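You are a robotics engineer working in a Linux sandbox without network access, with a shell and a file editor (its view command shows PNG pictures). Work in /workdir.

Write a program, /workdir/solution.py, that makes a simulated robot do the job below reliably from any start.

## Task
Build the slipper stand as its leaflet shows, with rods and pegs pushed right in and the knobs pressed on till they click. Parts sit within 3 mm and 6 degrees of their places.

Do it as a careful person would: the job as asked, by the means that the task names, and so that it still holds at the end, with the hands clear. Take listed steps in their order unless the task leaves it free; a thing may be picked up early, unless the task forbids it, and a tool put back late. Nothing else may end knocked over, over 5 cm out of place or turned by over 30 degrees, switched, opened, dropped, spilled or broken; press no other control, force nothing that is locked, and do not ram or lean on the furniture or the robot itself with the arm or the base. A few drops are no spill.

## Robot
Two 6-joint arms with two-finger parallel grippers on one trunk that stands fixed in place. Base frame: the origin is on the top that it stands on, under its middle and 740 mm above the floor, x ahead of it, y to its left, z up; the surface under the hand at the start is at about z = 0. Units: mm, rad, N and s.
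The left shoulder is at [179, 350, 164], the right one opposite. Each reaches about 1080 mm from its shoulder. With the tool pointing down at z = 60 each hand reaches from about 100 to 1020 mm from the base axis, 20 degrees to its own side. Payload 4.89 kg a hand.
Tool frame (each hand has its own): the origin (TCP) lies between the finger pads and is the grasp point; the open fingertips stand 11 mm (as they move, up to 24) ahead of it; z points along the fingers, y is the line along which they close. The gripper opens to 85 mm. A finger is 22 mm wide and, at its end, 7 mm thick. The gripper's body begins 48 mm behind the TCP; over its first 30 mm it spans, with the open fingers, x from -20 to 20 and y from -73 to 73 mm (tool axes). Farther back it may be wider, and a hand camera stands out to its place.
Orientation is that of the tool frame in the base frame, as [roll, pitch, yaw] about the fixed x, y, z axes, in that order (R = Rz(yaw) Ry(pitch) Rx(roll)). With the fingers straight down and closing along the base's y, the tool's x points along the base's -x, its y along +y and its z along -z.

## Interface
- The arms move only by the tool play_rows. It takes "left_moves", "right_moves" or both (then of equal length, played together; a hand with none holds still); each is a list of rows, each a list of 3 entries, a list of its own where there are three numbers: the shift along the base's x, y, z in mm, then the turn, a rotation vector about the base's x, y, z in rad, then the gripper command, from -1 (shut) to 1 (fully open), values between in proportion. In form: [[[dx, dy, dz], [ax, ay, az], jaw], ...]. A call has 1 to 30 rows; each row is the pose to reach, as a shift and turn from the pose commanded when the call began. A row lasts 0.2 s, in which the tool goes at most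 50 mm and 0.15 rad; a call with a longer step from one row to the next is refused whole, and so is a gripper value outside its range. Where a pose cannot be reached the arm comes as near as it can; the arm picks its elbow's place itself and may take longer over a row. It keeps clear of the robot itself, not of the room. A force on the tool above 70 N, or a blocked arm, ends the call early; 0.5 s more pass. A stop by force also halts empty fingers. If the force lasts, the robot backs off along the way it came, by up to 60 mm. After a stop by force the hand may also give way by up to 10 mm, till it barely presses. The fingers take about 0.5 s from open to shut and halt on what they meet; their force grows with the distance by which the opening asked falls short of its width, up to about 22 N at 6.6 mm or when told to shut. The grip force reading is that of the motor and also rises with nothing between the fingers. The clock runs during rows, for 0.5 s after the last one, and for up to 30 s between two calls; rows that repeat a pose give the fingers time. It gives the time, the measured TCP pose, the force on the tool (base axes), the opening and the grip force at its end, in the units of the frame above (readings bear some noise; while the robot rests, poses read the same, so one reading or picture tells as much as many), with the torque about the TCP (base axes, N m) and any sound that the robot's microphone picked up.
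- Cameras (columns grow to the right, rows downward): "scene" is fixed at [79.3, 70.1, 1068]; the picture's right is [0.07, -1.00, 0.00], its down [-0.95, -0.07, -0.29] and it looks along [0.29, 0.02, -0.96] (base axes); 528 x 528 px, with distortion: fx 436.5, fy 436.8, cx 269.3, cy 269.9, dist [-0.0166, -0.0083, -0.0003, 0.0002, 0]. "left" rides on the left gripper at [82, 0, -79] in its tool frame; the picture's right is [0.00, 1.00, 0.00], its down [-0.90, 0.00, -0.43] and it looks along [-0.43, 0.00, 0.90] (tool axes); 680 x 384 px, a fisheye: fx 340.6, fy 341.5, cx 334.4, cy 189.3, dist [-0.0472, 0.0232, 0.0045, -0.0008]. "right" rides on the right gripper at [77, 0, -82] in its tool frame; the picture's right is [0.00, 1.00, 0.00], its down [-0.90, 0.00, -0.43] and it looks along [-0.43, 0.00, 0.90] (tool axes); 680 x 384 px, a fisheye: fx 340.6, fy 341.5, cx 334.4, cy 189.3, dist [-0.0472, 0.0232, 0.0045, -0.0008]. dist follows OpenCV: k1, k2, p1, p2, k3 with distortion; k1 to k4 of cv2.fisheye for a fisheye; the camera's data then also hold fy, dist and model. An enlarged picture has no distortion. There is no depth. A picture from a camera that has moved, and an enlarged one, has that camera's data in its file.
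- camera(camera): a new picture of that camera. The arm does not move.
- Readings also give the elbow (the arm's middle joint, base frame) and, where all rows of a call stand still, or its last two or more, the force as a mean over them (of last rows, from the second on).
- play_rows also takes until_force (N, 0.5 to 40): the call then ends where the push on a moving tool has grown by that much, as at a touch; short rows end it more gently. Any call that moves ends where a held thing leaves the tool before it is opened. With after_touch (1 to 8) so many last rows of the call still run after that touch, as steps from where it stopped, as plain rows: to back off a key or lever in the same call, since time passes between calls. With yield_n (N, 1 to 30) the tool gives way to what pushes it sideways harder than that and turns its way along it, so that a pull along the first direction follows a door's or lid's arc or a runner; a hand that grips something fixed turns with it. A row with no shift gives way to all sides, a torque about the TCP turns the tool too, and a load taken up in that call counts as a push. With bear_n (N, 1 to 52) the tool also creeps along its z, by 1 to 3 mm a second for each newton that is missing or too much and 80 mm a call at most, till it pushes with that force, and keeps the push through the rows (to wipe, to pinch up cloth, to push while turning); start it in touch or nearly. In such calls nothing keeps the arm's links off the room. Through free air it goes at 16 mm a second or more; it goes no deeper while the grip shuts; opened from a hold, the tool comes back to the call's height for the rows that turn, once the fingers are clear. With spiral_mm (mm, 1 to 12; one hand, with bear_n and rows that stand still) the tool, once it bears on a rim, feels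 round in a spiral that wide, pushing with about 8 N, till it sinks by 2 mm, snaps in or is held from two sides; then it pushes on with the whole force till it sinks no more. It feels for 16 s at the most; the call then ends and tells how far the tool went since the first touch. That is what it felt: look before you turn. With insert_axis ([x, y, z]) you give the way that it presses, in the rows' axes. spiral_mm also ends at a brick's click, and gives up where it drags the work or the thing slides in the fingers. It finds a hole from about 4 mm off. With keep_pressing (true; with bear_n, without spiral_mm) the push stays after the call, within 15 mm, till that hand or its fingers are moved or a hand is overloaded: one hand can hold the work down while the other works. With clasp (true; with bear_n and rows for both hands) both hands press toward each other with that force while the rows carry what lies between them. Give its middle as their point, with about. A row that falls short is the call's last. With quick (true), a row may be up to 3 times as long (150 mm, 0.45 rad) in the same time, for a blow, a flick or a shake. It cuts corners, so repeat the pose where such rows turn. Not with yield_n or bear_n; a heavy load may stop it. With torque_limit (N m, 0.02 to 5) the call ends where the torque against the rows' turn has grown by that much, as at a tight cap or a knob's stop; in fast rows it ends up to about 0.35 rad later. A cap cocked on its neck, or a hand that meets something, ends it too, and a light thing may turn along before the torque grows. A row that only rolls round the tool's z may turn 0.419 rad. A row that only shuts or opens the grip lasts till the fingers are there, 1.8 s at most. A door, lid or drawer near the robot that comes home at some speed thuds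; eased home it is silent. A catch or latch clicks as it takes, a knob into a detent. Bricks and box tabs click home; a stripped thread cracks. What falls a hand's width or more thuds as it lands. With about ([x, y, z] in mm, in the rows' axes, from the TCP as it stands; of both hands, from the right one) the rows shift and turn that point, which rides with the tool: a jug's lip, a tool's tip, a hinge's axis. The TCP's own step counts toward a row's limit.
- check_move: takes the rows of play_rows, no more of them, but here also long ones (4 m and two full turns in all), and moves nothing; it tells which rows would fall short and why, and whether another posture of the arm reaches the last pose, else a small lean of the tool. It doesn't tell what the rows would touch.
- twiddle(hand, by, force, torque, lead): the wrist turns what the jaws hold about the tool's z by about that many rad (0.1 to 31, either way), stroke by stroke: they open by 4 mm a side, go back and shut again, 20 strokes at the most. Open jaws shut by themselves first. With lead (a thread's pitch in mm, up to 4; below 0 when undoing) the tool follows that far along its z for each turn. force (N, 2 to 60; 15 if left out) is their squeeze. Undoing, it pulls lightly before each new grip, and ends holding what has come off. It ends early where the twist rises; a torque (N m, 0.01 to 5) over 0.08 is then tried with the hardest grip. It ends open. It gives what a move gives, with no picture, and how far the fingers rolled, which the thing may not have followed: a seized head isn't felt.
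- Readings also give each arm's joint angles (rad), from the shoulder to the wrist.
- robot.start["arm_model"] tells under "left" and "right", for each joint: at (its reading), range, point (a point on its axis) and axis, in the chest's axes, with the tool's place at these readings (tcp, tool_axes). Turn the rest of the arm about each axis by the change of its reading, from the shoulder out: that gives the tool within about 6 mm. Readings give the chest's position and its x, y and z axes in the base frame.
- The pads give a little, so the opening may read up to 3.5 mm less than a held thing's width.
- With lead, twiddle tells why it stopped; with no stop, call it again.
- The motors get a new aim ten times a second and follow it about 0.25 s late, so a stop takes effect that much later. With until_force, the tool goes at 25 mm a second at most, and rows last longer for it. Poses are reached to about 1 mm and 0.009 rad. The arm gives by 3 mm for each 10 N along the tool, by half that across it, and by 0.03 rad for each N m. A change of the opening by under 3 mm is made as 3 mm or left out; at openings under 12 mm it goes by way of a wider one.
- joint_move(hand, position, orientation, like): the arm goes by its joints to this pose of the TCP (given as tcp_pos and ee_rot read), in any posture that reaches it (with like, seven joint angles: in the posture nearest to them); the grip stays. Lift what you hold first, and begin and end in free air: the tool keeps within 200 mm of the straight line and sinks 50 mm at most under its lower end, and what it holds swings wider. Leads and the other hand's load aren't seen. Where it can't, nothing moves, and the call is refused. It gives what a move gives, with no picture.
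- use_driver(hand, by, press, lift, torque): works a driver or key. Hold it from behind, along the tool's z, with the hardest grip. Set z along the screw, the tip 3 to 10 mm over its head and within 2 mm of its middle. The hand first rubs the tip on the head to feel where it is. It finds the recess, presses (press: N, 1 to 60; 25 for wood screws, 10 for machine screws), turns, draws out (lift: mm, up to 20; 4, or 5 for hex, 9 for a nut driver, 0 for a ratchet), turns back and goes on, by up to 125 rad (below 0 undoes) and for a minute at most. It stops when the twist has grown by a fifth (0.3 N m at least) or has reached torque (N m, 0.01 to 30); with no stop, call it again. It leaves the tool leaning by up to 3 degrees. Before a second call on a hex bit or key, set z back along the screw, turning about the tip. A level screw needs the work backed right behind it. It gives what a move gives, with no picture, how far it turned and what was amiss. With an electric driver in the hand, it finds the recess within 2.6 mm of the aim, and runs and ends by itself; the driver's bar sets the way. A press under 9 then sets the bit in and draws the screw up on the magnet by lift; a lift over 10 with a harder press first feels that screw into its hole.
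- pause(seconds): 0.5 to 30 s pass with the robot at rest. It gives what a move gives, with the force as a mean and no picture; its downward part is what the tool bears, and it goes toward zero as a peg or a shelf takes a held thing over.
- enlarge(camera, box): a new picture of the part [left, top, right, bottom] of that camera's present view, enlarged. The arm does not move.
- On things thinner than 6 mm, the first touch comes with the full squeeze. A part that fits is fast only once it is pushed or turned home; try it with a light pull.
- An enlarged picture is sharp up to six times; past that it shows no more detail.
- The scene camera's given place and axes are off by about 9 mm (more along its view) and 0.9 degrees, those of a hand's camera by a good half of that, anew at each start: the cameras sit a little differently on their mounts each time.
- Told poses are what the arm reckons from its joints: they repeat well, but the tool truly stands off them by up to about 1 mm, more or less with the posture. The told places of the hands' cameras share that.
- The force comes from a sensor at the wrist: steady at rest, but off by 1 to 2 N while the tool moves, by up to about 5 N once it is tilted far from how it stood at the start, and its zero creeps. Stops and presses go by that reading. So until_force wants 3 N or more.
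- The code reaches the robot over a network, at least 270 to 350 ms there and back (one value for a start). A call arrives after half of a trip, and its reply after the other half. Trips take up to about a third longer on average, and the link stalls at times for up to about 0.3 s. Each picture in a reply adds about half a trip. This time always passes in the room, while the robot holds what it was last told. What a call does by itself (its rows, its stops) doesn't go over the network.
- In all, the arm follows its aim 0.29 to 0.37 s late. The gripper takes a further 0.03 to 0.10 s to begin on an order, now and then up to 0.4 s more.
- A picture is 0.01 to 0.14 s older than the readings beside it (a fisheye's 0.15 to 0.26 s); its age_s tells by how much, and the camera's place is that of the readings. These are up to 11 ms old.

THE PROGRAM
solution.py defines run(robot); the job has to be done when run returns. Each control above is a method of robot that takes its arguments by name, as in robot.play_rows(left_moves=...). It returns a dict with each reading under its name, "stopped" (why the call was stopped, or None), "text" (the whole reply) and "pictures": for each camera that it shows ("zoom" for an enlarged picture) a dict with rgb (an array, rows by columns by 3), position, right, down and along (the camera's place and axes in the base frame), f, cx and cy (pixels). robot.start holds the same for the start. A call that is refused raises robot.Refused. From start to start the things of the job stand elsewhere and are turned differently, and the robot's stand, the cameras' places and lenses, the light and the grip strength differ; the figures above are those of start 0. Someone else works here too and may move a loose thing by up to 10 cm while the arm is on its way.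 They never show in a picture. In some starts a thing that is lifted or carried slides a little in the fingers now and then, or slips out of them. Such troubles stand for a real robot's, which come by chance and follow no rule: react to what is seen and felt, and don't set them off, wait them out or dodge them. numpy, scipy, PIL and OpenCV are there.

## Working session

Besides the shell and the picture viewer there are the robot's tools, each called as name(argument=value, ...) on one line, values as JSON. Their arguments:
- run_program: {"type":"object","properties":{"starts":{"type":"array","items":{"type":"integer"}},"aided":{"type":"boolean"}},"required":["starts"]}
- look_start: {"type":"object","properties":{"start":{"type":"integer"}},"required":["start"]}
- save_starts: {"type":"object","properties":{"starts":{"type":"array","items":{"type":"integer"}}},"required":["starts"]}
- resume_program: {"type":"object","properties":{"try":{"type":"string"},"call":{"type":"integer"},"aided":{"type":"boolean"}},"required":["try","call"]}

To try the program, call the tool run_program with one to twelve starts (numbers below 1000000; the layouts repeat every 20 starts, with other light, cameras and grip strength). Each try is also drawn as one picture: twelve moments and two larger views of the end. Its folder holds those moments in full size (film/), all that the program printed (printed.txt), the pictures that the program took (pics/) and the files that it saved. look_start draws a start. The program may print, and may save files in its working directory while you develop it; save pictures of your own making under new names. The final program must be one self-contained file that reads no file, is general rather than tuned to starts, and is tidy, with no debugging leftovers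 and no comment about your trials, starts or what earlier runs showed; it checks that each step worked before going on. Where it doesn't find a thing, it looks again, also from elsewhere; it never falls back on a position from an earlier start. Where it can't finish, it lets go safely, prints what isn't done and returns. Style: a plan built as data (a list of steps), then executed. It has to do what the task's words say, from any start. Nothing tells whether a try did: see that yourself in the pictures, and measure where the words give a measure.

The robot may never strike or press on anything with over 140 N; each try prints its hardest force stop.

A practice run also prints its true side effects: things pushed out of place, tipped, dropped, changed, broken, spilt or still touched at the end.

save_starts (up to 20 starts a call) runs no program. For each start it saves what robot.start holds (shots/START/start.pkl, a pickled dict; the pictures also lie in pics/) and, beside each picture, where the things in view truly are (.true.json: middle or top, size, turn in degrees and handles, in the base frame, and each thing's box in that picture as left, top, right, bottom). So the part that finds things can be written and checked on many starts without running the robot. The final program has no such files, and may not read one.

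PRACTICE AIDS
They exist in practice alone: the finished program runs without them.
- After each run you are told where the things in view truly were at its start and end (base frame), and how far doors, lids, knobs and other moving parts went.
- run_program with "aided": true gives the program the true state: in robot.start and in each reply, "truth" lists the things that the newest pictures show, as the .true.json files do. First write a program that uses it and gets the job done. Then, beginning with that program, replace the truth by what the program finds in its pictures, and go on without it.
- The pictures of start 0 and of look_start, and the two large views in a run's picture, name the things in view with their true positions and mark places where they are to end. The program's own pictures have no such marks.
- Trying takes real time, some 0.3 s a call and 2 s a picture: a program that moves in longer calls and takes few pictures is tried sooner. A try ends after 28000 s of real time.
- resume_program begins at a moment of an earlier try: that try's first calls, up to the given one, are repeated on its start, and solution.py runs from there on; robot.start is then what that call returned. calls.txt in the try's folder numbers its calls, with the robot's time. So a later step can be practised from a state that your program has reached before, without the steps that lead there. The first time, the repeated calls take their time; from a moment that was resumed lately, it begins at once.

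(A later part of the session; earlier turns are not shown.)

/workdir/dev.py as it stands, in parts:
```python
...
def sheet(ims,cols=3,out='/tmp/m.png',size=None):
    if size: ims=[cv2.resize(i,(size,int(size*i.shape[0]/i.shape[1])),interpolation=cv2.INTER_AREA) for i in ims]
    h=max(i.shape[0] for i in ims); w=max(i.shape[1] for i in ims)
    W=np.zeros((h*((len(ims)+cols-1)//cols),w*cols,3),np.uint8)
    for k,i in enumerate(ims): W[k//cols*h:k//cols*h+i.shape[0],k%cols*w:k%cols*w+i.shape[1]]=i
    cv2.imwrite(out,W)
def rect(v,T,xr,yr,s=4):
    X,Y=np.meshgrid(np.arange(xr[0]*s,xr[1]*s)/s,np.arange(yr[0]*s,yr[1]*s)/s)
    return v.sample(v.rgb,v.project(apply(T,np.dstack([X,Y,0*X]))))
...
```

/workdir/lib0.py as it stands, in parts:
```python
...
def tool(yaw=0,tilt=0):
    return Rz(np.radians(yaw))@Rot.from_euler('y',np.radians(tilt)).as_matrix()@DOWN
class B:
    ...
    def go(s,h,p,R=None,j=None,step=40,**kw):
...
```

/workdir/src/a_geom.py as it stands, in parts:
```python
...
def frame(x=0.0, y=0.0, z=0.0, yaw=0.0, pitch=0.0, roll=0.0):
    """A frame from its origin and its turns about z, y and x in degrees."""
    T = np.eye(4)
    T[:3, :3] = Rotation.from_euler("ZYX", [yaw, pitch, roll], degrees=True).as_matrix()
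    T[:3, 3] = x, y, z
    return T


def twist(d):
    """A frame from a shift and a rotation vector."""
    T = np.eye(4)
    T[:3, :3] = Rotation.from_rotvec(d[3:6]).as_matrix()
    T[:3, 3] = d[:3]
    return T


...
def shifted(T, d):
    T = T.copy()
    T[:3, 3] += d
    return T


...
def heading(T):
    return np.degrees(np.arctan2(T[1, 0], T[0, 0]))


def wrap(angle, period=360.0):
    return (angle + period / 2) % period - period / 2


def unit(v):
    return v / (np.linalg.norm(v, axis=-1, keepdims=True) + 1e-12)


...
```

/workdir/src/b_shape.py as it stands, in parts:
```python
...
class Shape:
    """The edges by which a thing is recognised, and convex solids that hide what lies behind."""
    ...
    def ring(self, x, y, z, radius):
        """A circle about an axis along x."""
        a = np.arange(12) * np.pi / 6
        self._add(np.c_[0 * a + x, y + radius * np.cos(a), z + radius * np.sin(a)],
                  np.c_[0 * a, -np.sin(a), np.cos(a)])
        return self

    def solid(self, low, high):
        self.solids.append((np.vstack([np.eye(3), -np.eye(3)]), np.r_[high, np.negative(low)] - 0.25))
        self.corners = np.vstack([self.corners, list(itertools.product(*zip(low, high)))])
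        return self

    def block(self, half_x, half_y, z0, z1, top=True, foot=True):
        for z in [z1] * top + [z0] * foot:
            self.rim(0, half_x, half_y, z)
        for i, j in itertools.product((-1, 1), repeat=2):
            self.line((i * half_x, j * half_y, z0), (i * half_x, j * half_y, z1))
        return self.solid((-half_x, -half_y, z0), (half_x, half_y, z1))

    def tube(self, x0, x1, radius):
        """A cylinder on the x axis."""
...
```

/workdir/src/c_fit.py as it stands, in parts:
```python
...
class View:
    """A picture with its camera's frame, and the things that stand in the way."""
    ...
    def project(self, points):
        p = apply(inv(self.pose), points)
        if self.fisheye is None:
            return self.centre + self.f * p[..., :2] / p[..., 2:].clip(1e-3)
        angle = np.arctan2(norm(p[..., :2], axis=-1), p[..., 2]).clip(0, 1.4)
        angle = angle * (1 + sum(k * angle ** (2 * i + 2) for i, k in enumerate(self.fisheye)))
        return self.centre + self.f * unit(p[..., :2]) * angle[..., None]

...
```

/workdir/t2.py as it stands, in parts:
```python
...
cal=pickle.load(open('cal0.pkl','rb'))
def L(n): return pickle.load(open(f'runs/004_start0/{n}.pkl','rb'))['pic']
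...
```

View /tmp/m.png

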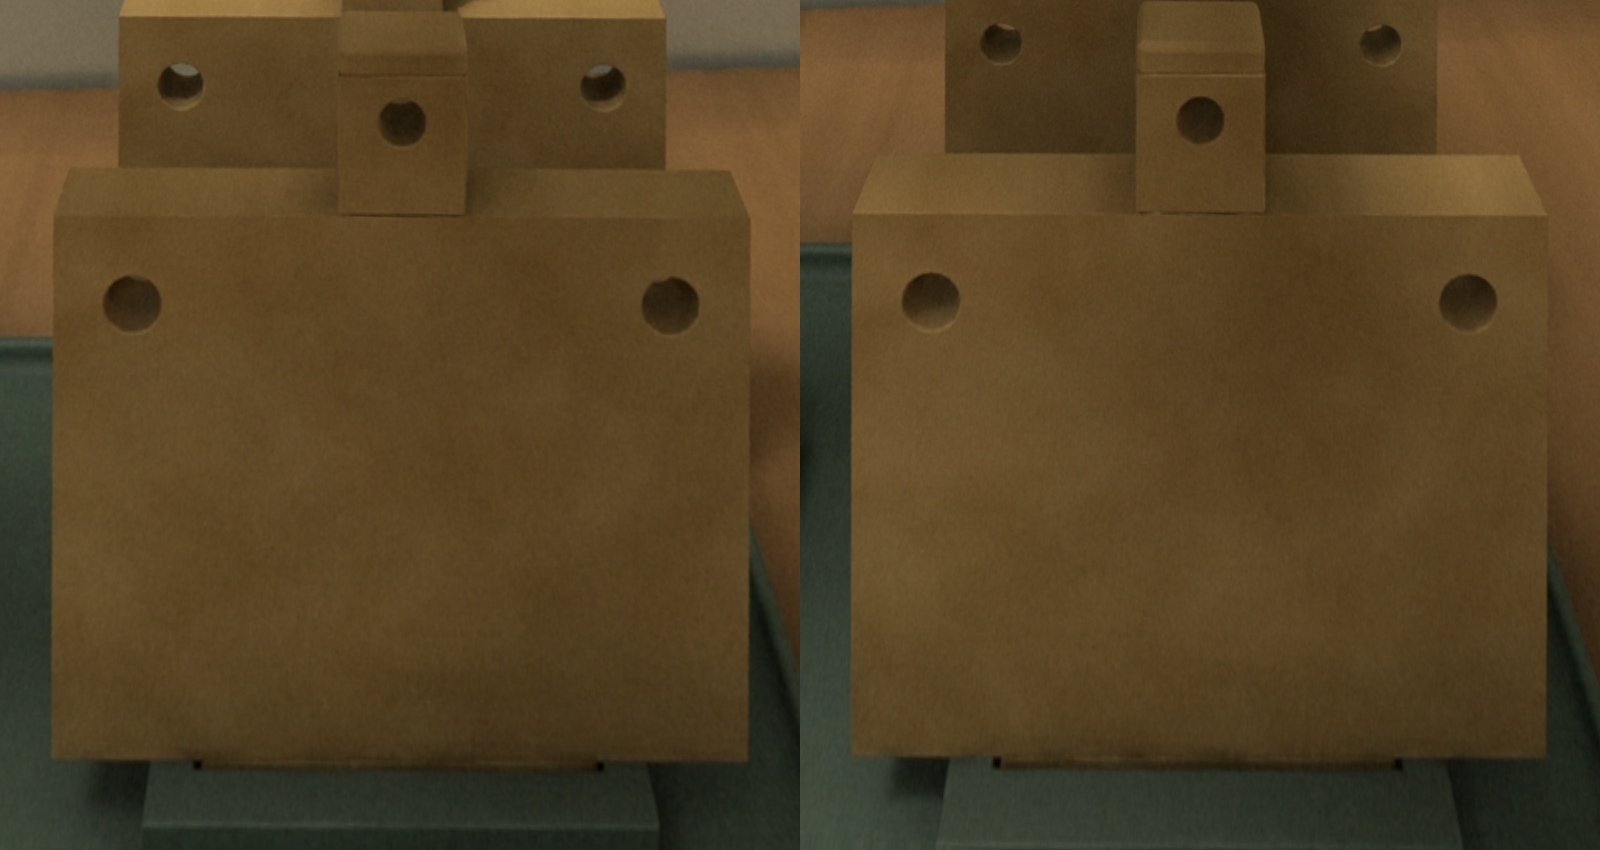

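```bash
cd /workdir; cat > t3.py <<'E'
exec(open('/workdir/t2.py').read().split("if __name__")[0])
def tri(vs,uvs):
    A=np.zeros((3,3));b=np.zeros(3)
    for v,uv in zip(vs,uvs):
        d=unit(v.pose[:3,:3]@np.r_[(np.array(uv)-v.centre)/v.f,1]); P=np.eye(3)-np.outer(d,d); A+=P;b+=P@v.eye
    return np.linalg.solve(A,b)
M,T=cal['R']
v1=View(L('peg'),M);v2=View(L('peg2'),M)
Q=frame(454,-285,0,-93)
ims=[]
for z in (14,17,20):
    a=rect(v1,Q@frame(0,0,z),(-35,35),(-18,18),9);b=rect(v2,Q@frame(0,0,z),(-35,35),(-18,18),9)
    ims+= [np.clip(a[:,:,::-1]*1.8,0,255).astype(np.uint8),np.clip(b[:,:,::-1]*1.8,0,255).astype(np.uint8)]
M,T=cal['L']
v1=View(L('knob'),M);v2=View(L('board'),M)
Q=frame(316,445,-1.3,-93)
for z in (14,17):
    a=rect(v1,Q@frame(0,0,z),(-35,35),(-18,18),9);b=rect(v2,Q@frame(0,0,z),(-35,35),(-18,18),9)
    ims+= [np.clip(a[:,:,::-1]*2.8,0,255).astype(np.uint8),np.clip(b[:,:,::-1]*2.8,0,255).astype(np.uint8)]
sheet(ims,2)
E
python3 t3.py
cat lib0.py > solution.py; cat >> solution.py <<'E'
def run(robot):
    b=B(robot); h='right'
    def s(tag,r): print(tag,r['t'],r[h+'_tcp_pos'],r[h+'_ee_rot'],r[h+'_contact_force'],r[h+'_ft_torque'],r[h+'_gripper_width'],r[h+'_finger_force'],r['stopped'],[l for l in r['text'].split('\n') if not l.startswith(('left','right_','chest','t:','right joints'))])
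    def pl(rows,**kw): return robot.play_rows(right_moves=rows,**kw)
    Z=[0,0,0]
    s('a',b.go(h,[450,-139,380]))
    s('b',b.go(h,[355,124,150],tool(90),j=-1))
    s('p',robot.pause(seconds=.5))
    for k in range(4): s('x+.2',pl([[[.2,0,0],Z,-1]]))
    for k in range(4): s('x-.2',pl([[[-.2,0,0],Z,-1]]))
    for k in range(3): s('rz.003',pl([[Z,[0,0,.003],-1]]))
    for k in range(3): s('rx.003',pl([[Z,[.003,0,0],-1]]))
    s('back',pl([[Z,[-.009,0,-.009],-1]]))
    s('z60',pl([[[0,0,-45*k],Z,-1] for k in (1,2)]))
    s('touch',pl([[[0,0,-2*k],Z,-1] for k in range(1,16)],until_force=4))
    s('p',robot.pause(seconds=.5))
    s('zero',pl([[Z,Z,-1]]))
    s('up5',pl([[[0,0,5],Z,-1]]))
    s('touch slow',pl([[[0,0,-.5*k],Z,-1] for k in range(1,26)],until_force=4))
    s('p',robot.pause(seconds=.5))
    for k in range(3): s('down1',pl([[[0,0,-1],Z,-1]]))
    s('up10',pl([[[0,0,10],Z,-1]]))
    s('bear',pl([[Z,Z,-1]]*8,bear_n=10))
    s('p',robot.pause(seconds=.5))
    s('up10',pl([[[0,0,10],Z,-1]]))
    for j in (-.8,-.6,-.2,.2,.6): s('jaw%s'%j,pl([[[0,0,1],Z,j]]*3))
    print(robot.check_move(right_moves=[[[0,0,100],Z,1],[[-290,-500,50],Z,1]]))
E
```

```text
(no output)
```

View /tmp/m.png

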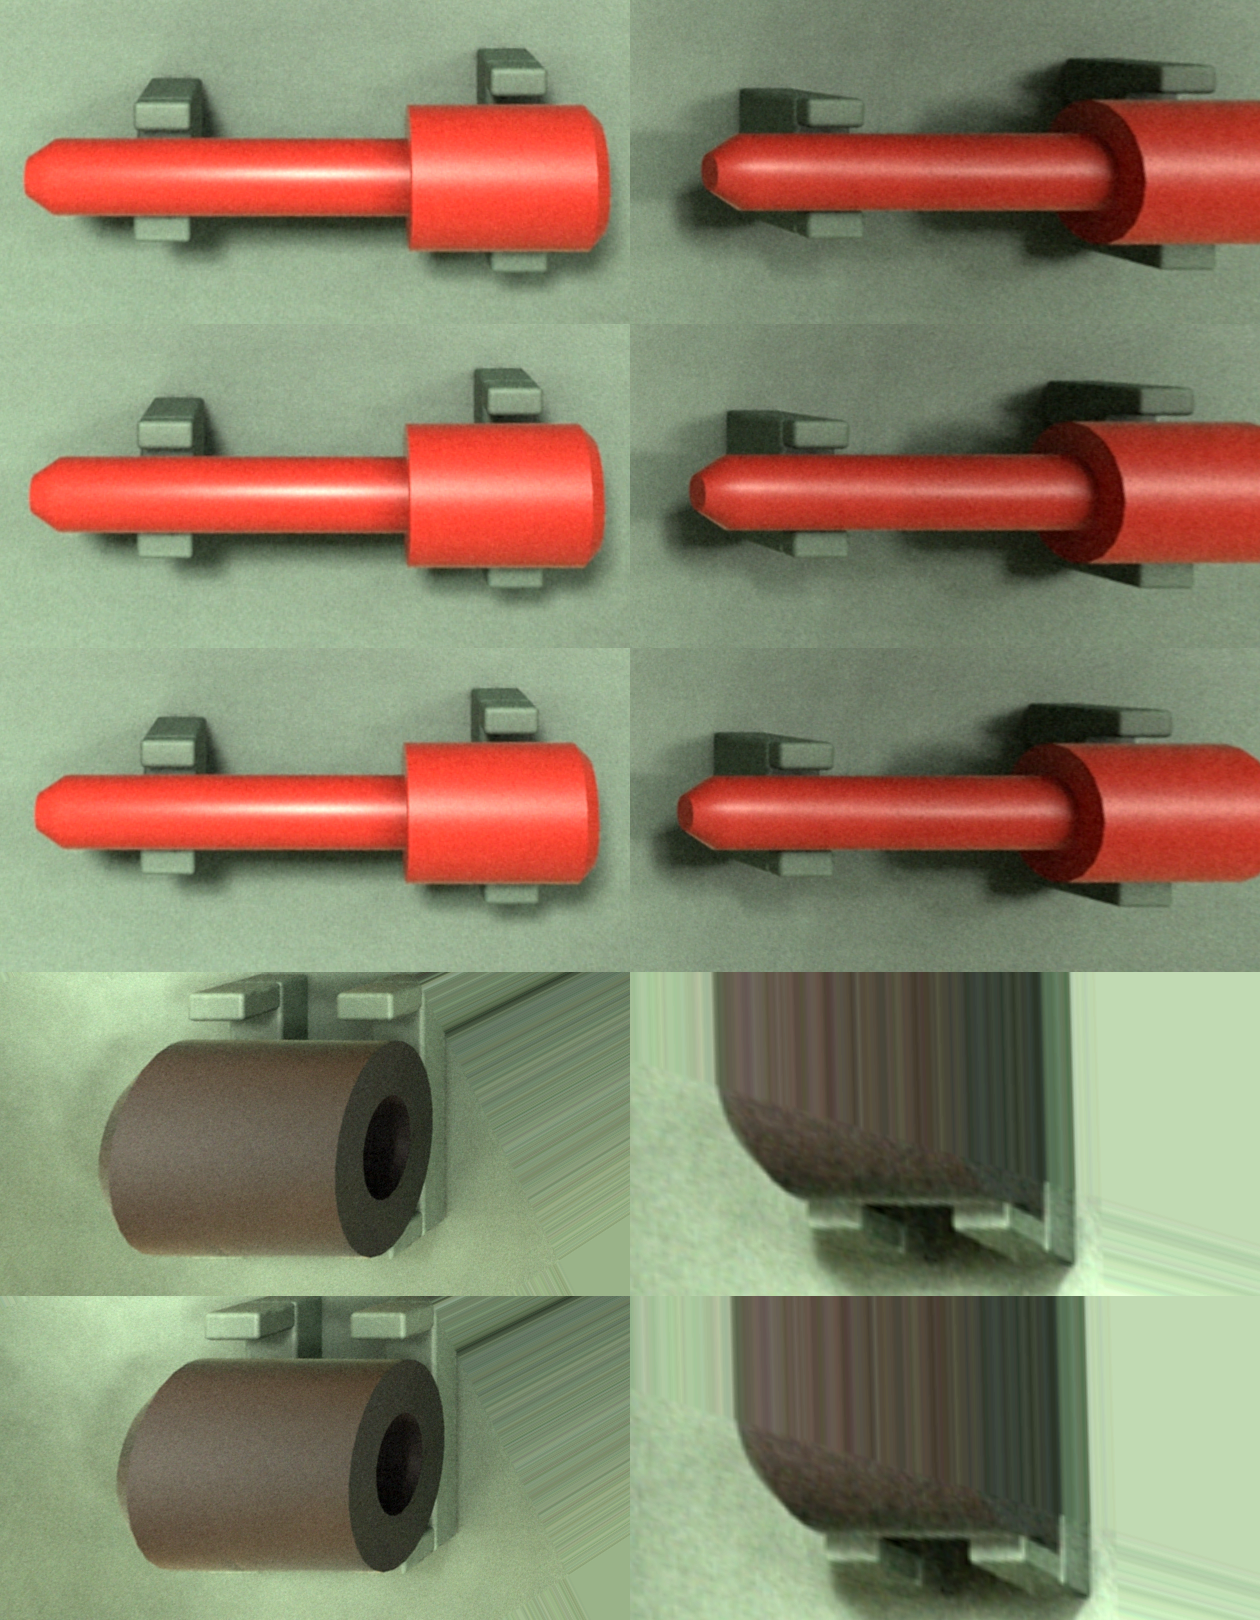

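run_program(starts=[0])

```text
start 0: the program ran to its end; ended at 59 s after 38 calls; force stops 0; side effects: none; picture: runs/005_start0/film.png
truly, at the start (base frame, mm): slipper stand base middle [355.0, 124.0, 12.0], turned -25.0 degrees; heel plate middle [436.0, 367.0, 20.0], turned -93.0 degrees; cross rail middle [388.0, -201.0, 20.0], turned -93.0 degrees; slipper sign middle [460.0, -145.0, 22.0], turned -93.0 degrees; side board middle [439.0, 539.0, 86.0], turned -93.0 degrees; brass rod middle [277.0, -199.0, 22.0], turned -3.0 degrees; locking peg middle [310.0, 353.0, 22.0], turned 178.0 degrees; side board middle [436.0, 479.0, 86.0], turned -93.0 degrees; brass rod middle [322.0, -201.0, 22.0], turned -3.0 degrees; locking peg middle [454.0, -285.0, 22.0], turned -174.0 degrees; rod knob middle [319.0, 515.0, 22.0], turned -2.0 degrees; rod knob middle [316.0, 445.0, 22.0], turned -2.0 degrees; slipper stand leaflet middle [606.0, 104.0, 133.0], turned -93.0 degrees; board tray middle [399.0, 429.0, 11.0], turned -93.0 degrees; rod tray middle [369.0, -201.0, 10.0], turned -93.0 degrees
truly, at the end (base frame, mm): slipper stand base middle [355.0, 124.0, 12.0], turned -25.0 degrees; heel plate middle [436.0, 367.0, 20.0], turned -93.0 degrees; cross rail middle [388.0, -201.0, 20.0], turned -93.0 degrees; slipper sign middle [460.0, -145.0, 22.0], turned -93.0 degrees; side board middle [439.0, 539.0, 86.0], turned -93.0 degrees; brass rod middle [277.0, -199.0, 22.0], turned -3.0 degrees; locking peg middle [310.0, 353.0, 22.0], turned 178.0 degrees; side board middle [436.0, 479.0, 86.0], turned -93.0 degrees; brass rod middle [322.0, -201.0, 22.0], turned -3.0 degrees; locking peg middle [454.0, -285.0, 22.0],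 turned -174.0 degrees; rod knob middle [319.0, 515.0, 22.0], turned -2.0 degrees; rod knob middle [316.0, 445.0, 22.0], turned -2.0 degrees; slipper stand leaflet middle [606.0, 104.0, 133.0], turned -93.0 degrees; rod tray middle [369.0, -201.0, 10.0], turned -93.0 degrees; board tray middle [399.0, 429.0, 11.0], turned -93.0 degrees
 0.002, -1.571] [0.2, 0.1, 0.6] [-0.04, -0.01, 0.0] 0.0 12.3 None []
zero 33.5 [355.3, 123.9, 41.7] [3.14, 0.002, -1.571] [0.0, 0.0, 0.3] [-0.03, -0.04, 0.0] 0.0 12.4 None []
up5 34.7 [355.5, 124.1, 47.0] [3.14, 0.002, -1.571] [-0.1, 0.1, -0.2] [-0.05, -0.03, -0.01] 0.0 17.5 None []
touch slow 38.6 [355.1, 124.2, 41.9] [3.14, 0.0, -1.571] [-0.6, -0.1, 0.6] [-0.01, -0.11, 0.01] 0.0 12.0 stopped in row 15 (right hand): the force on the tool changed by as much as was asked; the commanded pose now lies on the row's line, as far along as the tool got ["stopped in row 15 (right hand): the force on the tool changed by as much as was asked; the commanded pose now lies on the row's line, as far along as the tool got"]
p 40.0 [355.1, 124.2, 41.9] [3.14, 0.0, -1.571] [-0.4, -0.3, -0.1] [0.01, -0.08, 0.02] 0.0 12.0 None []
down1 41.3 [355.1, 124.2, 41.9] [3.14, 0.0, -1.571] [-1.0, -0.7, 2.5] [-0.01, -0.1, -0.01] 0.0 11.8 None []
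down1 42.5 [355.1, 124.2, 41.8] [3.14, 0.0, -1.571] [-1.5, -1.3, 4.9] [-0.04, -0.09, 0.01] 0.0 12.3 None []
down1 43.9 [355.1, 124.2, 41.8] [3.14, 0.0, -1.571] [-1.8, -2.0, 7.1] [-0.03, -0.06, 0.02] 0.0 11.7 None []
up10 45.1 [355.3, 124.3, 48.5] [3.14, 0.002, -1.571] [0.1, -0.2, -0.3] [-0.02, 0.0, -0.02] 0.0 17.3 None []
bear 47.7 [355.3, 124.6, 41.7] [3.14, 0.0, -1.571] [-2.2, -3.3, 10.5] [-0.02, 0.04, 0.01] 0.0 12.2 None []
p 49.1 [355.3, 124.6, 41.7] [3.14, 0.0, -1.571] [-2.0, -3.3, 10.3] [0.0, 0.06, -0.01] 0.0 12.2 None []
up10 50.5 [355.0, 124.2, 47.8] [3.14, 0.002, -1.571] [-0.1, -0.3, -0.3] [0.02, -0.02, -0.01] 0.0 18.2 None []
jaw-0.8 52.1 [355.1, 124.2, 49.1] [3.14, 0.002, -1.571] [-0.1, 0.1, -0.4] [-0.05, -0.04, -0.01] 8.0 0.0 None []
jaw-0.6 53.7 [355.4, 124.1, 50.0] [3.14, 0.002, -1.571] [0.1, 0.0, -0.8] [-0.03, 0.01, -0.01] 16.7 0.0 None []
jaw-0.2 55.4 [355.5, 124.1, 50.9] [3.14, 0.002, -1.571] [0.1, -0.3, -0.8] [0.02, -0.01, 0.0] 33.8 0.1 None []
jaw0.2 57.0 [355.2, 124.4, 51.9] [3.14, 0.002, -1.571] [0.2, -0.4, -0.9] [0.03, 0.02, 0.0] 50.9 0.0 None []
jaw0.6 58.7 [355.1, 124.2, 53.0] [3.14, 0.002, -1.571] [-0.3, -0.4, -1.0] [0.03, -0.06, -0.01] 68.0 0.1 None []
{'stopped': None, 'text': "right hand would fall short: row 2 (row 2: the arm would meet the robot's body; short by 165.0 mm and 0.0 rad; no clear posture reaches the last pose from here)", 'right hand would fall short': "row 2 (row 2: the arm would meet the robot's body; short by 165.0 mm and 0.0 rad; no clear posture reaches the last pose from here)", 'pictures': {}}
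```

```bash
cd /workdir; head -22 runs/005_start0/printed.txt | cut -c1-230
```

```text
a 1.9 [450.2, -138.9, 379.4] [-3.141, 0.002, 3.14] [-0.1, -0.5, 0.0] [0.06, -0.02, 0.0] 85.1 0.1 None []
b 5.4 [355.4, 124.3, 149.6] [3.138, -0.002, -1.573] [0.4, -0.4, -0.5] [0.03, 0.03, -0.01] 0.0 17.7 None []
p 6.8 [355.3, 124.3, 149.7] [3.138, -0.002, -1.571] [0.4, -0.3, -0.2] [0.03, 0.04, -0.01] 0.0 17.7 None []
x+.2 8.1 [355.3, 124.3, 149.7] [3.138, -0.002, -1.571] [0.5, -0.4, -0.5] [0.04, 0.06, 0.0] 0.0 17.1 None []
x+.2 9.3 [355.3, 124.3, 149.7] [3.138, -0.002, -1.571] [0.4, -0.5, -0.2] [0.05, 0.04, -0.01] 0.0 16.9 None []
x+.2 10.6 [355.3, 124.3, 149.7] [3.138, -0.002, -1.571] [0.3, -0.3, -0.5] [0.03, 0.04, -0.01] 0.0 16.8 None []
x+.2 11.8 [356.1, 124.4, 149.8] [3.138, -0.004, -1.571] [0.5, -0.5, -0.1] [0.05, 0.06, -0.01] 0.0 17.2 None []
x-.2 13.2 [356.0, 124.4, 149.8] [3.138, -0.002, -1.571] [0.5, -0.5, -0.1] [0.05, 0.05, -0.01] 0.0 17.6 None []
x-.2 14.5 [356.0, 124.4, 149.8] [3.138, -0.002, -1.571] [0.5, -0.4, -0.1] [0.05, 0.06, -0.01] 0.0 17.5 None []
x-.2 15.8 [355.0, 124.3, 149.9] [3.138, -0.002, -1.571] [0.1, -0.4, 0.1] [0.05, 0.0, -0.01] 0.0 16.8 None []
x-.2 17.3 [355.0, 124.3, 149.9] [3.138, -0.002, -1.571] [0.1, -0.5, 0.0] [0.07, -0.01, -0.01] 0.0 17.3 None []
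rz.003 18.6 [355.0, 124.3, 149.9] [3.138, -0.002, -1.571] [0.0, -0.7, -0.1] [0.09, -0.02, -0.01] 0.0 17.7 None []
rz.003 19.9 [355.0, 124.3, 149.8] [3.138, -0.002, -1.562] [0.3, -0.5, 0.4] [0.05, 0.03, -0.01] 0.0 17.1 None []
rz.003 21.1 [355.0, 124.3, 149.8] [3.138, -0.002, -1.562] [0.4, -0.3, 0.3] [0.03, 0.03, -0.01] 0.0 18.4 None []
rx.003 22.4 [355.0, 124.3, 149.8] [3.138, -0.002, -1.562] [0.3, -0.5, 0.2] [0.07, 0.03, -0.01] 0.0 17.1 None []
rx.003 23.7 [355.0, 124.3, 149.8] [3.136, 0.007, -1.562] [-0.1, -0.6, 0.2] [0.06, -0.03, -0.01] 0.0 17.7 None []
rx.003 24.9 [355.0, 124.2, 149.8] [3.136, 0.005, -1.562] [0.2, -0.7, 0.2] [0.08, 0.02, -0.01] 0.0 17.5 None []
back 26.2 [355.0, 124.2, 149.8] [3.138, -0.003, -1.571] [-0.2, -0.5, 0.0] [0.04, -0.02, -0.01] 0.0 17.6 None []
z60 27.7 [354.8, 123.7, 59.8] [3.138, -0.001, -1.571] [-0.3, -0.1, -0.3] [-0.02, -0.06, 0.0] 0.0 17.6 None []
touch 30.9 [355.3, 124.0, 41.7] [3.14, 0.0, -1.571] [0.1, -0.2, 0.7] [-0.01, -0.04, 0.0] 0.0 11.9 stopped in row 12 (right hand): the force on the tool changed by as much as was asked; the commanded pose now lies on the row's line
p 32.2 [355.3, 123.9, 41.7] [3.14, 0.002, -1.571] [0.2, 0.1, 0.6] [-0.04, -0.01, 0.0] 0.0 12.3 None []
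zero 33.5 [355.3, 123.9, 41.7] [3.14, 0.002, -1.571] [0.0, 0.0, 0.3] [-0.03, -0.04, 0.0] 0.0 12.4 None []
```

```bash
cd /workdir
cat lib0.py > solution.py; cat >> solution.py <<'E'
def run(robot):
    b=B(robot); h='left'
    b.go('right',[450,-300,380])
    b.go(h,[380,400,300],tool(-90))
    def chk(p,R):
        p=np.array(p,float); rv=list(Rot.from_matrix(R@b.R[h].T).as_rotvec())
        a=p-R[:,2]*60
        rows=[[list(a+[0,0,60]-b.p[h]),rv,-.2],[list(a-b.p[h]),rv,-.2],[list(p-b.p[h]),rv,-.2]]
        t=robot.check_move(left_moves=rows)['text']
        return t
    for (x,y) in [(188,397),(188,327),(219,438),(220,508),(250,420),(280,420)]:
        for yaw in (-90,90):
          for roll,pitch in [(0,0),(15,0),(30,0),(45,0),(0,30),(0,-30),(0,50),(0,-50),(15,30),(15,-30)]:
            R=Rot.from_euler('y',np.radians(roll)).as_matrix()@Rot.from_euler('x',np.radians(pitch)).as_matrix()@tool(yaw)
            if yaw==90:
                continue
            t=chk(np.array([x,y,22.3])-R[:,2]*18,R)
            print(x,y,yaw,roll,pitch,t.replace('left hand would fall short: ','').replace('the arm would meet','meet').replace('posture','post.')[:150])
E
```

```text
(no output)
```

run_program(starts=[14])

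```text
start 14: the program ran to its end; ended at 27 s after 62 calls; force stops 0; side effects: none; picture: runs/006_start14/film.png
truly, at the start (base frame, mm): slipper stand base middle [186.0, -14.0, 12.0], turned -102.0 degrees; heel plate middle [313.0, 254.0, 20.0], turned -90.0 degrees; cross rail middle [319.0, -295.0, 19.0], turned 90.0 degrees; slipper sign middle [361.0, -256.0, 22.0], turned -90.0 degrees; side board middle [307.0, 427.0, 86.0], turned -90.0 degrees; brass rod middle [180.0, -318.0, 22.0], turned 0.0 degrees; locking peg middle [188.0, 234.0, 22.0], turned -179.0 degrees; side board middle [307.0, 366.0, 86.0], turned -90.0 degrees; brass rod middle [225.0, -318.0, 22.0], turned 0.0 degrees; locking peg middle [361.0, -396.0, 22.0], turned -172.0 degrees; rod knob middle [188.0, 397.0, 22.0], turned 0.0 degrees; rod knob middle [188.0, 327.0, 22.0], turned 0.0 degrees; slipper stand leaflet middle [495.0, 0.0, 133.0], turned -90.0 degrees; rod tray middle [273.0, -316.0, 10.0], turned -90.0 degrees
truly, at the end (base frame, mm): slipper stand base middle [186.0, -14.0, 12.0], turned -102.0 degrees; heel plate middle [313.0, 254.0, 20.0], turned -90.0 degrees; cross rail middle [319.0, -295.0, 19.0], turned 90.0 degrees; slipper sign middle [361.0, -256.0, 22.0], turned -90.0 degrees; side board middle [307.0, 427.0, 86.0], turned -90.0 degrees; brass rod middle [180.0, -318.0, 22.0], turned 0.0 degrees; locking peg middle [188.0, 234.0, 22.0], turned -179.0 degrees; side board middle [307.0, 366.0, 86.0], turned -90.0 degrees; brass rod middle [225.0, -318.0, 22.0], turned 0.0 degrees; locking peg middle [361.0, -396.0, 22.0], turned -172.0 degrees; rod knob middle [188.0, 397.0, 22.0], turned 0.0 degrees; rod knob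 middle [188.0, 327.0, 22.0], turned 0.0 degrees; board tray middle [272.0, 315.0, 11.0], turned -90.0 degrees; rod tray middle [273.0, -316.0, 10.0], turned -90.0 degrees; slipper stand leaflet middle [495.0, 0.0, 133.0], turned -90.0 degrees
row 1: meet the robot's body; short by 34.0 mm and 0.0 rad; no clear post. reaches the last pose from here; it does with the tool turned 
220 508 -90 15 0 every row is in reach
220 508 -90 30 0 every row is in reach
220 508 -90 45 0 every row is in reach
220 508 -90 0 30 row 2, 3 (row 2: meet the robot's body; short by 45.0 mm and 0.0 rad; no clear post. reaches the last pose from here; it does with the tool turned by 
220 508 -90 0 -30 every row is in reach
220 508 -90 0 50 row 2, 3 (row 2: meet the robot's body; short by 51.0 mm and 0.0 rad; no clear post. reaches the last pose from here; it does with the tool turned by 
220 508 -90 0 -50 row 1, 2, 3 (row 1: joint 6 at its end (1 is at the shoulder); short by 13.0 mm and 0.035 rad; another post. of the arm reaches the last pose)
220 508 -90 15 30 row 3 (row 3: meet the robot's body; short by 45.0 mm and 0.0 rad; another post. of the arm reaches the last pose)
220 508 -90 15 -30 every row is in reach
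250 420 -90 0 0 row 2, 3 (row 2: meet the robot's body; short by 45.0 mm and 0.0 rad; no clear post. reaches the last pose from here; it does with the tool turned by 
250 420 -90 15 0 every row is in reach
250 420 -90 30 0 every row is in reach
250 420 -90 45 0 every row is in reach
250 420 -90 0 30 row 3 (row 3: meet the robot's body; short by 34.0 mm and 0.0 rad; no clear post. reaches the last pose from here; it does with the tool turned by [0.
250 420 -90 0 -30 row 1, 2, 3 (row 1: meet the robot's body; short by 42.0 mm and 0.105 rad; no clear post. reaches the last pose from here; it does with the tool turne
250 420 -90 0 50 every row is in reach
250 420 -90 0 -50 row 1, 2, 3 (row 1: meet the robot's body; short by 51.0 mm and 0.192 rad; another post. of the arm reaches the last pose)
250 420 -90 15 30 every row is in reach
250 420 -90 15 -30 every row is in reach
280 420 -90 0 0 row 3 (row 3: meet the robot's body; short by 18.0 mm and 0.0 rad; no clear post. reaches the last pose from here; it does with the tool turned by [0.
280 420 -90 15 0 every row is in reach
280 420 -90 30 0 every row is in reach
280 420 -90 45 0 every row is in reach
280 420 -90 0 30 row 3 (row 3: meet the robot's body; short by 10.0 mm and 0.0 rad; no clear post. reaches the last pose from here; it does with the tool turned by [0.
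280 420 -90 0 -30 every row is in reach
280 420 -90 0 50 every row is in reach
280 420 -90 0 -50 every row is in reach
280 420 -90 15 30 every row is in reach
280 420 -90 15 -30 every row is in reach
```

```bash
cd /workdir; cat runs/006_start14/printed.txt | cut -c1-175 | head -34
```

```text
188 397 -90 0 0 row 1, 2, 3 (row 1: meet the robot's body; short by 68.0 mm and 0.0 rad; no clear post. reaches the last pose from here)
188 397 -90 15 0 row 1, 2, 3 (row 1: meet the robot's body; short by 11.0 mm and 0.017 rad; no clear post. reaches the last pose from here)
188 397 -90 30 0 row 3 (row 3: meet the robot's body; short by 20.0 mm and 0.0 rad; no clear post. reaches the last pose from here; it does with the tool turned by [0.
188 397 -90 45 0 every row is in reach
188 397 -90 0 30 row 1, 2, 3 (row 1: meet the robot's body; short by 5.0 mm and 0.017 rad; no clear post. reaches the last pose from here)
188 397 -90 0 -30 row 1, 2, 3 (row 1: meet the robot's body; short by 103.0 mm and 0.227 rad; no clear post. reaches the last pose from here)
188 397 -90 0 50 row 3 (row 3: meet the robot's body; short by 56.0 mm and 0.0 rad; no clear post. reaches the last pose from here)
188 397 -90 0 -50 row 1, 2, 3 (row 1: meet the robot's body; short by 120.0 mm and 0.401 rad; no clear post. reaches the last pose from here)
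188 397 -90 15 30 row 3 (row 3: meet the robot's body; short by 23.0 mm and 0.0 rad; no clear post. reaches the last pose from here; it does with the tool turned by [0.
188 397 -90 15 -30 row 1, 2, 3 (row 1: meet the robot's body; short by 67.0 mm and 0.175 rad; no clear post. reaches the last pose from here)
188 327 -90 0 0 row 1, 2, 3 (row 1: meet the robot's body; short by 62.0 mm and 0.0 rad; no clear post. reaches the last pose from here; it does with the tool turned 
188 327 -90 15 0 row 1, 2, 3 (row 1: meet the robot's body; short by 21.0 mm and 0.017 rad; no clear post. reaches the last pose from here; it does with the tool turne
188 327 -90 30 0 every row is in reach
188 327 -90 45 0 every row is in reach
188 327 -90 0 30 every row is in reach
188 327 -90 0 -30 row 1, 2, 3 (row 1: meet the robot's body; short by 108.0 mm and 0.227 rad; no clear post. reaches the last pose from here)
188 327 -90 0 50 every row is in reach
188 327 -90 0 -50 row 1, 2, 3 (row 1: meet the robot's body; short by 125.0 mm and 0.436 rad; no clear post. reaches the last pose from here)
188 327 -90 15 30 every row is in reach
188 327 -90 15 -30 row 1, 2, 3 (row 1: meet the robot's body; short by 81.0 mm and 0.209 rad; no clear post. reaches the last pose from here)
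219 438 -90 0 0 row 1, 2, 3 (row 1: meet the robot's body; short by 30.0 mm and 0.0 rad; no clear post. reaches the last pose from here; it does with the tool turned 
219 438 -90 15 0 every row is in reach
219 438 -90 30 0 every row is in reach
219 438 -90 45 0 every row is in reach
219 438 -90 0 30 row 3 (row 3: meet the robot's body; short by 62.0 mm and 0.0 rad; no clear post. reaches the last pose from here; it does with the tool turned by [0.
219 438 -90 0 -30 row 1, 2, 3 (row 1: meet the robot's body; short by 67.0 mm and 0.157 rad; no clear post. reaches the last pose from here; it does with the tool turne
219 438 -90 0 50 row 3 (row 3: meet the robot's body; short by 29.0 mm and 0.0 rad; no clear post. reaches the last pose from here; it does with the tool turned by [0.
219 438 -90 0 -50 row 1, 2, 3 (row 1: meet the robot's body; short by 79.0 mm and 0.262 rad; no clear post. reaches the last pose from here; it does with the tool turne
219 438 -90 15 30 row 3 (row 3: meet the robot's body; short by 9.0 mm and 0.0 rad; no clear post. reaches the last pose from here; it does with the tool turned by [0.0
219 438 -90 15 -30 every row is in reach
220 508 -90 0 0 row 1, 2, 3 (row 1: meet the robot's body; short by 34.0 mm and 0.0 rad; no clear post. reaches the last pose from here; it does with the tool turned 
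220 508 -90 15 0 every row is in reach
220 508 -90 30 0 every row is in reach
220 508 -90 45 0 every row is in reach
```

```bash
cd /workdir
cat > src/d_parts.py <<'E'
# ---------------------------------------------------------------- the kit
# The stand's frame lies under the middle of the base, x to the right and y to the back as seen
# from the label. Rods and pegs point along their -x; a knob's bore opens toward its +x.

BASE_TOP, RECESS_FLOOR, BOARD_X = 24.0, 19.0, 81.0
ROD_Y, ROD_Z, RAIL_Z, PEG_Z = 54.0, 116.0, 134.0, 152.8

BASE = (Shape(10).block(105, 75, 0, BASE_TOP, foot=False).rim(0, 66, 61, BASE_TOP)
        .rim(-BOARD_X, 6.55, 40.55, BASE_TOP).rim(BOARD_X, 6.55, 40.55, BASE_TOP))
PLATE = Shape(8).rim(0, 65, 60, 4).solid((-65, -60, 0), (65, 60, 4)).solid((-58, -6, 4), (58, 6, 30))
BOARD = Shape(8).block(6, 70, 0, 110).block(6, 13, 110, 138, False, False).block(6, 40, -18, 0, top=False)
for face in (-6, 6):
    BOARD.ring(face, -ROD_Y, 92, 5.75).ring(face, ROD_Y, 92, 5.75).ring(face, 0, 128.8, 4.75)
ROD = Shape(6).tube(-99.5, 85, 5).tube(85, 101.5, 9.5).ring(85, 0, 0, 9.5).ring(-103, 0, 0, 2.5).ring(103, 0, 0, 8)
PEG = Shape(4).tube(-27, 10, 4).tube(10, 28.5, 7.5).ring(10, 0, 0, 7.5).ring(-30, 0, 0, 2).ring(30, 0, 0, 6)
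KNOB = Shape(4).tube(-10.5, 12.5, 11).ring(12.5, 0, 0, 11).ring(12.5, 0, 0, 5.2).ring(-12.5, 0, 0, 9)
RAIL = (Shape(7).block(100, 22, 0, 14, foot=False).rim(0, 45.8, 2.6, 14)
        .rim(-BOARD_X, 6.6, 13.6, 14).rim(BOARD_X, 6.6, 13.6, 14))
SIGN = Shape(5).block(45, 2, 0, 32)


E
cat > src/e_hand.py <<'E'
# ---------------------------------------------------------------- the hands

FINGERS_DOWN = np.diag([-1.0, 1.0, -1.0, 1.0])
CAMERA_AT = np.array([77.0, 0.0, -81.0])
CAMERA_PITCH = 25.5
FULL_OPEN = 85.0


class Trouble(Exception):
    """Something did not go as planned."""


def tool(x=0.0, y=0.0, z=0.0, yaw=0.0, tilt=0.0, roll=0.0):
    """A tool frame with the fingers down and the camera looking toward `yaw`."""
    return frame(x, y, z, yaw, tilt, roll) @ FINGERS_DOWN


def tool_yaw(T):
    return heading(frame(yaw=-90) @ T[:, [1, 0, 2, 3]])


def fingertip(width):
    """How far the fingertips stand ahead of the TCP at this opening."""
    return 57.15 * np.sqrt(1 - (width / 114.3 - 0.087) ** 2) - 34.0


def gripper_shape(width):
    shape, tip = Shape().solid((-40, -75, -200), (22, 75, -46)), fingertip(width)
    for side in (-1, 1):
        inner, outer = sorted([side * (width / 2 - 0.5), side * (width / 2 + 15)])
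        shape.solid((-12, inner, -48), (12, outer, tip + 1.5))
        inner, outer = sorted([side * max(width / 2 - 8, 4), side * 75])
        shape.solid((-20, inner, -48), (20, outer, tip - 36))
    return shape


class Hand:
    """One arm. Its frames are in the world: what the arm tells, with its calibrated errors removed."""

    def __init__(self, robot, side):
        self.robot, self.side = robot, side
        self.sign = 1 if side == "left" else -1
        self.axis = np.array(robot.start["arm_model"][side]["point"][0][:2])
        self.mount_error, self.shift_error, self.lean_error = np.eye(4), np.zeros(3), np.zeros(3)
        self.read(robot.start)
        self.aim, self.opening = self.told, FULL_OPEN
        self.sounds = ""

    def read(self, reply):
        def own(name):
            return np.array(reply[f"{self.side}_{name}"], float)
        self.told = frame(*own("tcp_pos"), *np.degrees(own("ee_rot")[::-1]))
        self.force, self.torque = own("contact_force"), own("ft_torque")
        self.width, self.joints = float(own("gripper_width")), own("joint angles")

    def to_world(self, told):
        T = shifted(told, self.shift_error)
        T[:3, :3] = Rotation.from_rotvec(self.lean_error).as_matrix() @ T[:3, :3]
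        return T

    def to_told(self, world):
        T = shifted(world, -self.shift_error)
        T[:3, :3] = Rotation.from_rotvec(-self.lean_error).as_matrix() @ T[:3, :3]
        return T

    @property
    def pose(self):
        return self.to_world(self.told)

    @property
    def goal(self):
        return self.to_world(self.aim)

    def wrist_turn(self, pose):
        """Where the last joint stands at this pose, in degrees, counted the way that yaw is."""
        x, y = pose[:2, 3] - 142 * pose[:2, 2] - self.axis
        pan = np.arctan2(y, x) + self.sign * np.arcsin(min(1.0, 133 / np.hypot(x, y)))
        return wrap(tool_yaw(pose) - np.degrees(pan))

    def line(self, start, end, step=45.0):
        """Frames along a straight move that turns the way in which the wrist has room."""
        turn = wrap(tool_yaw(end) - tool_yaw(start))
        turn += 360 * round((self.wrist_turn(end) - self.wrist_turn(start) - turn) / 360)
        rest = Rotation.from_matrix((inv(start) @ frame(yaw=-turn) @ end)[:3, :3]).as_rotvec()
        shift = end[:3, 3] - start[:3, 3]
        count = int(max(1, np.ceil(norm(shift) / step), np.ceil((abs(np.radians(turn)) + norm(rest)) / 0.14)))
        path = []
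        for k in np.arange(1, count + 1) / count:
            T = frame(yaw=k * turn) @ start @ twist(np.r_[0, 0, 0, k * rest])
            T[:3, 3] = start[:3, 3] + k * shift
            path.append(T)
        return path

    def rows(self, path):
        jaw = float(np.clip(2 * self.opening / FULL_OPEN - 1, -1, 1))
        told = [self.to_told(T) for T in path]
        return [[(T[:3, 3] - self.aim[:3, 3]).tolist(),
                 Rotation.from_matrix(T[:3, :3] @ self.aim[:3, :3].T).as_rotvec().tolist(), jaw] for T in told]

    def play(self, path, **options):
        """Run along the frames. Returns why the hand stopped short, or None."""
        for first in range(0, len(path), 20):
            part, start = path[first:first + 20], self.aim
            reply = self.robot.play_rows(**{f"{self.side}_moves": self.rows(part)}, **options)
            self.read(reply)
            self.reply = reply
            self.aim = self.to_told(part[-1])
            short = reply["stopped"] or ("out of reach" if "out of reach" in reply["text"] else None)
            if short and "until_force" in options:
                way = unit(self.aim[:3, 3] - start[:3, 3])
                self.aim = shifted(self.aim, way * (way @ (self.told[:3, 3] - self.aim[:3, 3])))
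            elif short or "bear_n" in options:
                self.aim = self.told
            if short:
                return short
        return None

    def move(self, *goals, step=45.0):
        """Go through free air by straight lines."""
        path = [self.goal]
        for goal in goals:
            path += self.line(path[-1], goal, step)
        short = self.play(path[1:])
        if short:
            raise Trouble(f"the {self.side} hand was stopped: {short}")

    def feel(self, shift, force, step=3.0):
        """Move by `shift` until the push has grown by `force`. Returns whether it met something."""
        return bool(self.play(self.line(self.goal, shifted(self.goal, shift), step), until_force=force))

    def set_opening(self, opening):
        self.opening = opening
        self.play([self.goal] * 3)

    def rest(self, seconds=0.5):
        self.read(self.robot.pause(seconds=seconds))

    def reaches(self, *goals):
        path = [self.goal]
        for goal in goals:
            path += self.line(path[-1], goal, 400)
        return "every row is in reach" in self.robot.check_move(
            **{f"{self.side}_moves": self.rows(path[1:][::-1][::len(path) // 30 + 1][::-1])})["text"]

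    def view_of(self, picture):
        view = View(picture, self.mount_error, [(gripper_shape(self.width), self.pose)])
        view.tcp = self.told
        view.pose = self.pose @ inv(self.told) @ view.pose
        return view

    def snap(self, points):
        """An enlarged picture of the part of the camera's view that holds these points."""
        lens = View(self.robot.start["pictures"][self.side], np.eye(4))
        start = frame(*self.robot.start[f"{self.side}_tcp_pos"], *np.degrees(self.robot.start[f"{self.side}_ee_rot"][::-1]))
        lens.pose = self.pose @ inv(start) @ lens.told @ self.mount_error
        uv, size = lens.project(points), np.array(lens.rgb.shape[1::-1])
        low, high = (uv.min(0) - 8).clip(0, size - 40), (uv.max(0) + 8).clip(40, size)
        box = [int(v) for v in np.r_[low, np.maximum(high, low + 40)]]
        return self.view_of(self.robot.enlarge(camera=self.side, box=box)["pictures"]["zoom"])


def vantage(target, distance, yaw, tilt=0.0, above=10.0):
    """The tool frame from which the camera sees a point `above` degrees above its axis."""
    T = tool(yaw=yaw, tilt=tilt)
    angle = np.radians(CAMERA_PITCH - above)
    sight = CAMERA_AT + distance * np.array([-np.sin(angle), 0, np.cos(angle)])
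    return shifted(T, np.array(target, float) - T[:3, :3] @ sight)


E
cat > build.sh <<'E'
#!/bin/bash
# usage: build.sh extra.py...  -> solution.py = src/[a-e]* + extras
cd /workdir; cat src/[a-e]_*.py "$@" > solution.py
E
chmod +x build.sh
cat > x_survey.py <<'E'
import pickle
def run(robot):
    H={s:Hand(robot,s) for s in('left','right')}
    out={}
    for s,h in H.items():
        up=h.goal.copy(); up[2,3]=max(up[2,3],330)
        h.move(up,tool(330,h.sign*420,400,0,10))
    for s,h in H.items():
        for n,(x,y) in dict(tray=(350,55+h.sign*315),mid=(290,55+h.sign*60)).items():
            h.move(vantage((x,y,0),520,0,14,13))
            out[s,n,'fish']=(robot.camera(camera=s)['pictures'][s],h.told)
            out[s,n,'zoom']=(robot.enlarge(camera=s,box=[200,0,470,240])['pictures']['zoom'],h.told)
        h.move(tool(330,h.sign*420,400,0,10))
    pickle.dump(out,open('survey.pkl','wb'))
E
./build.sh x_survey.py
```

```text
(no output)
```

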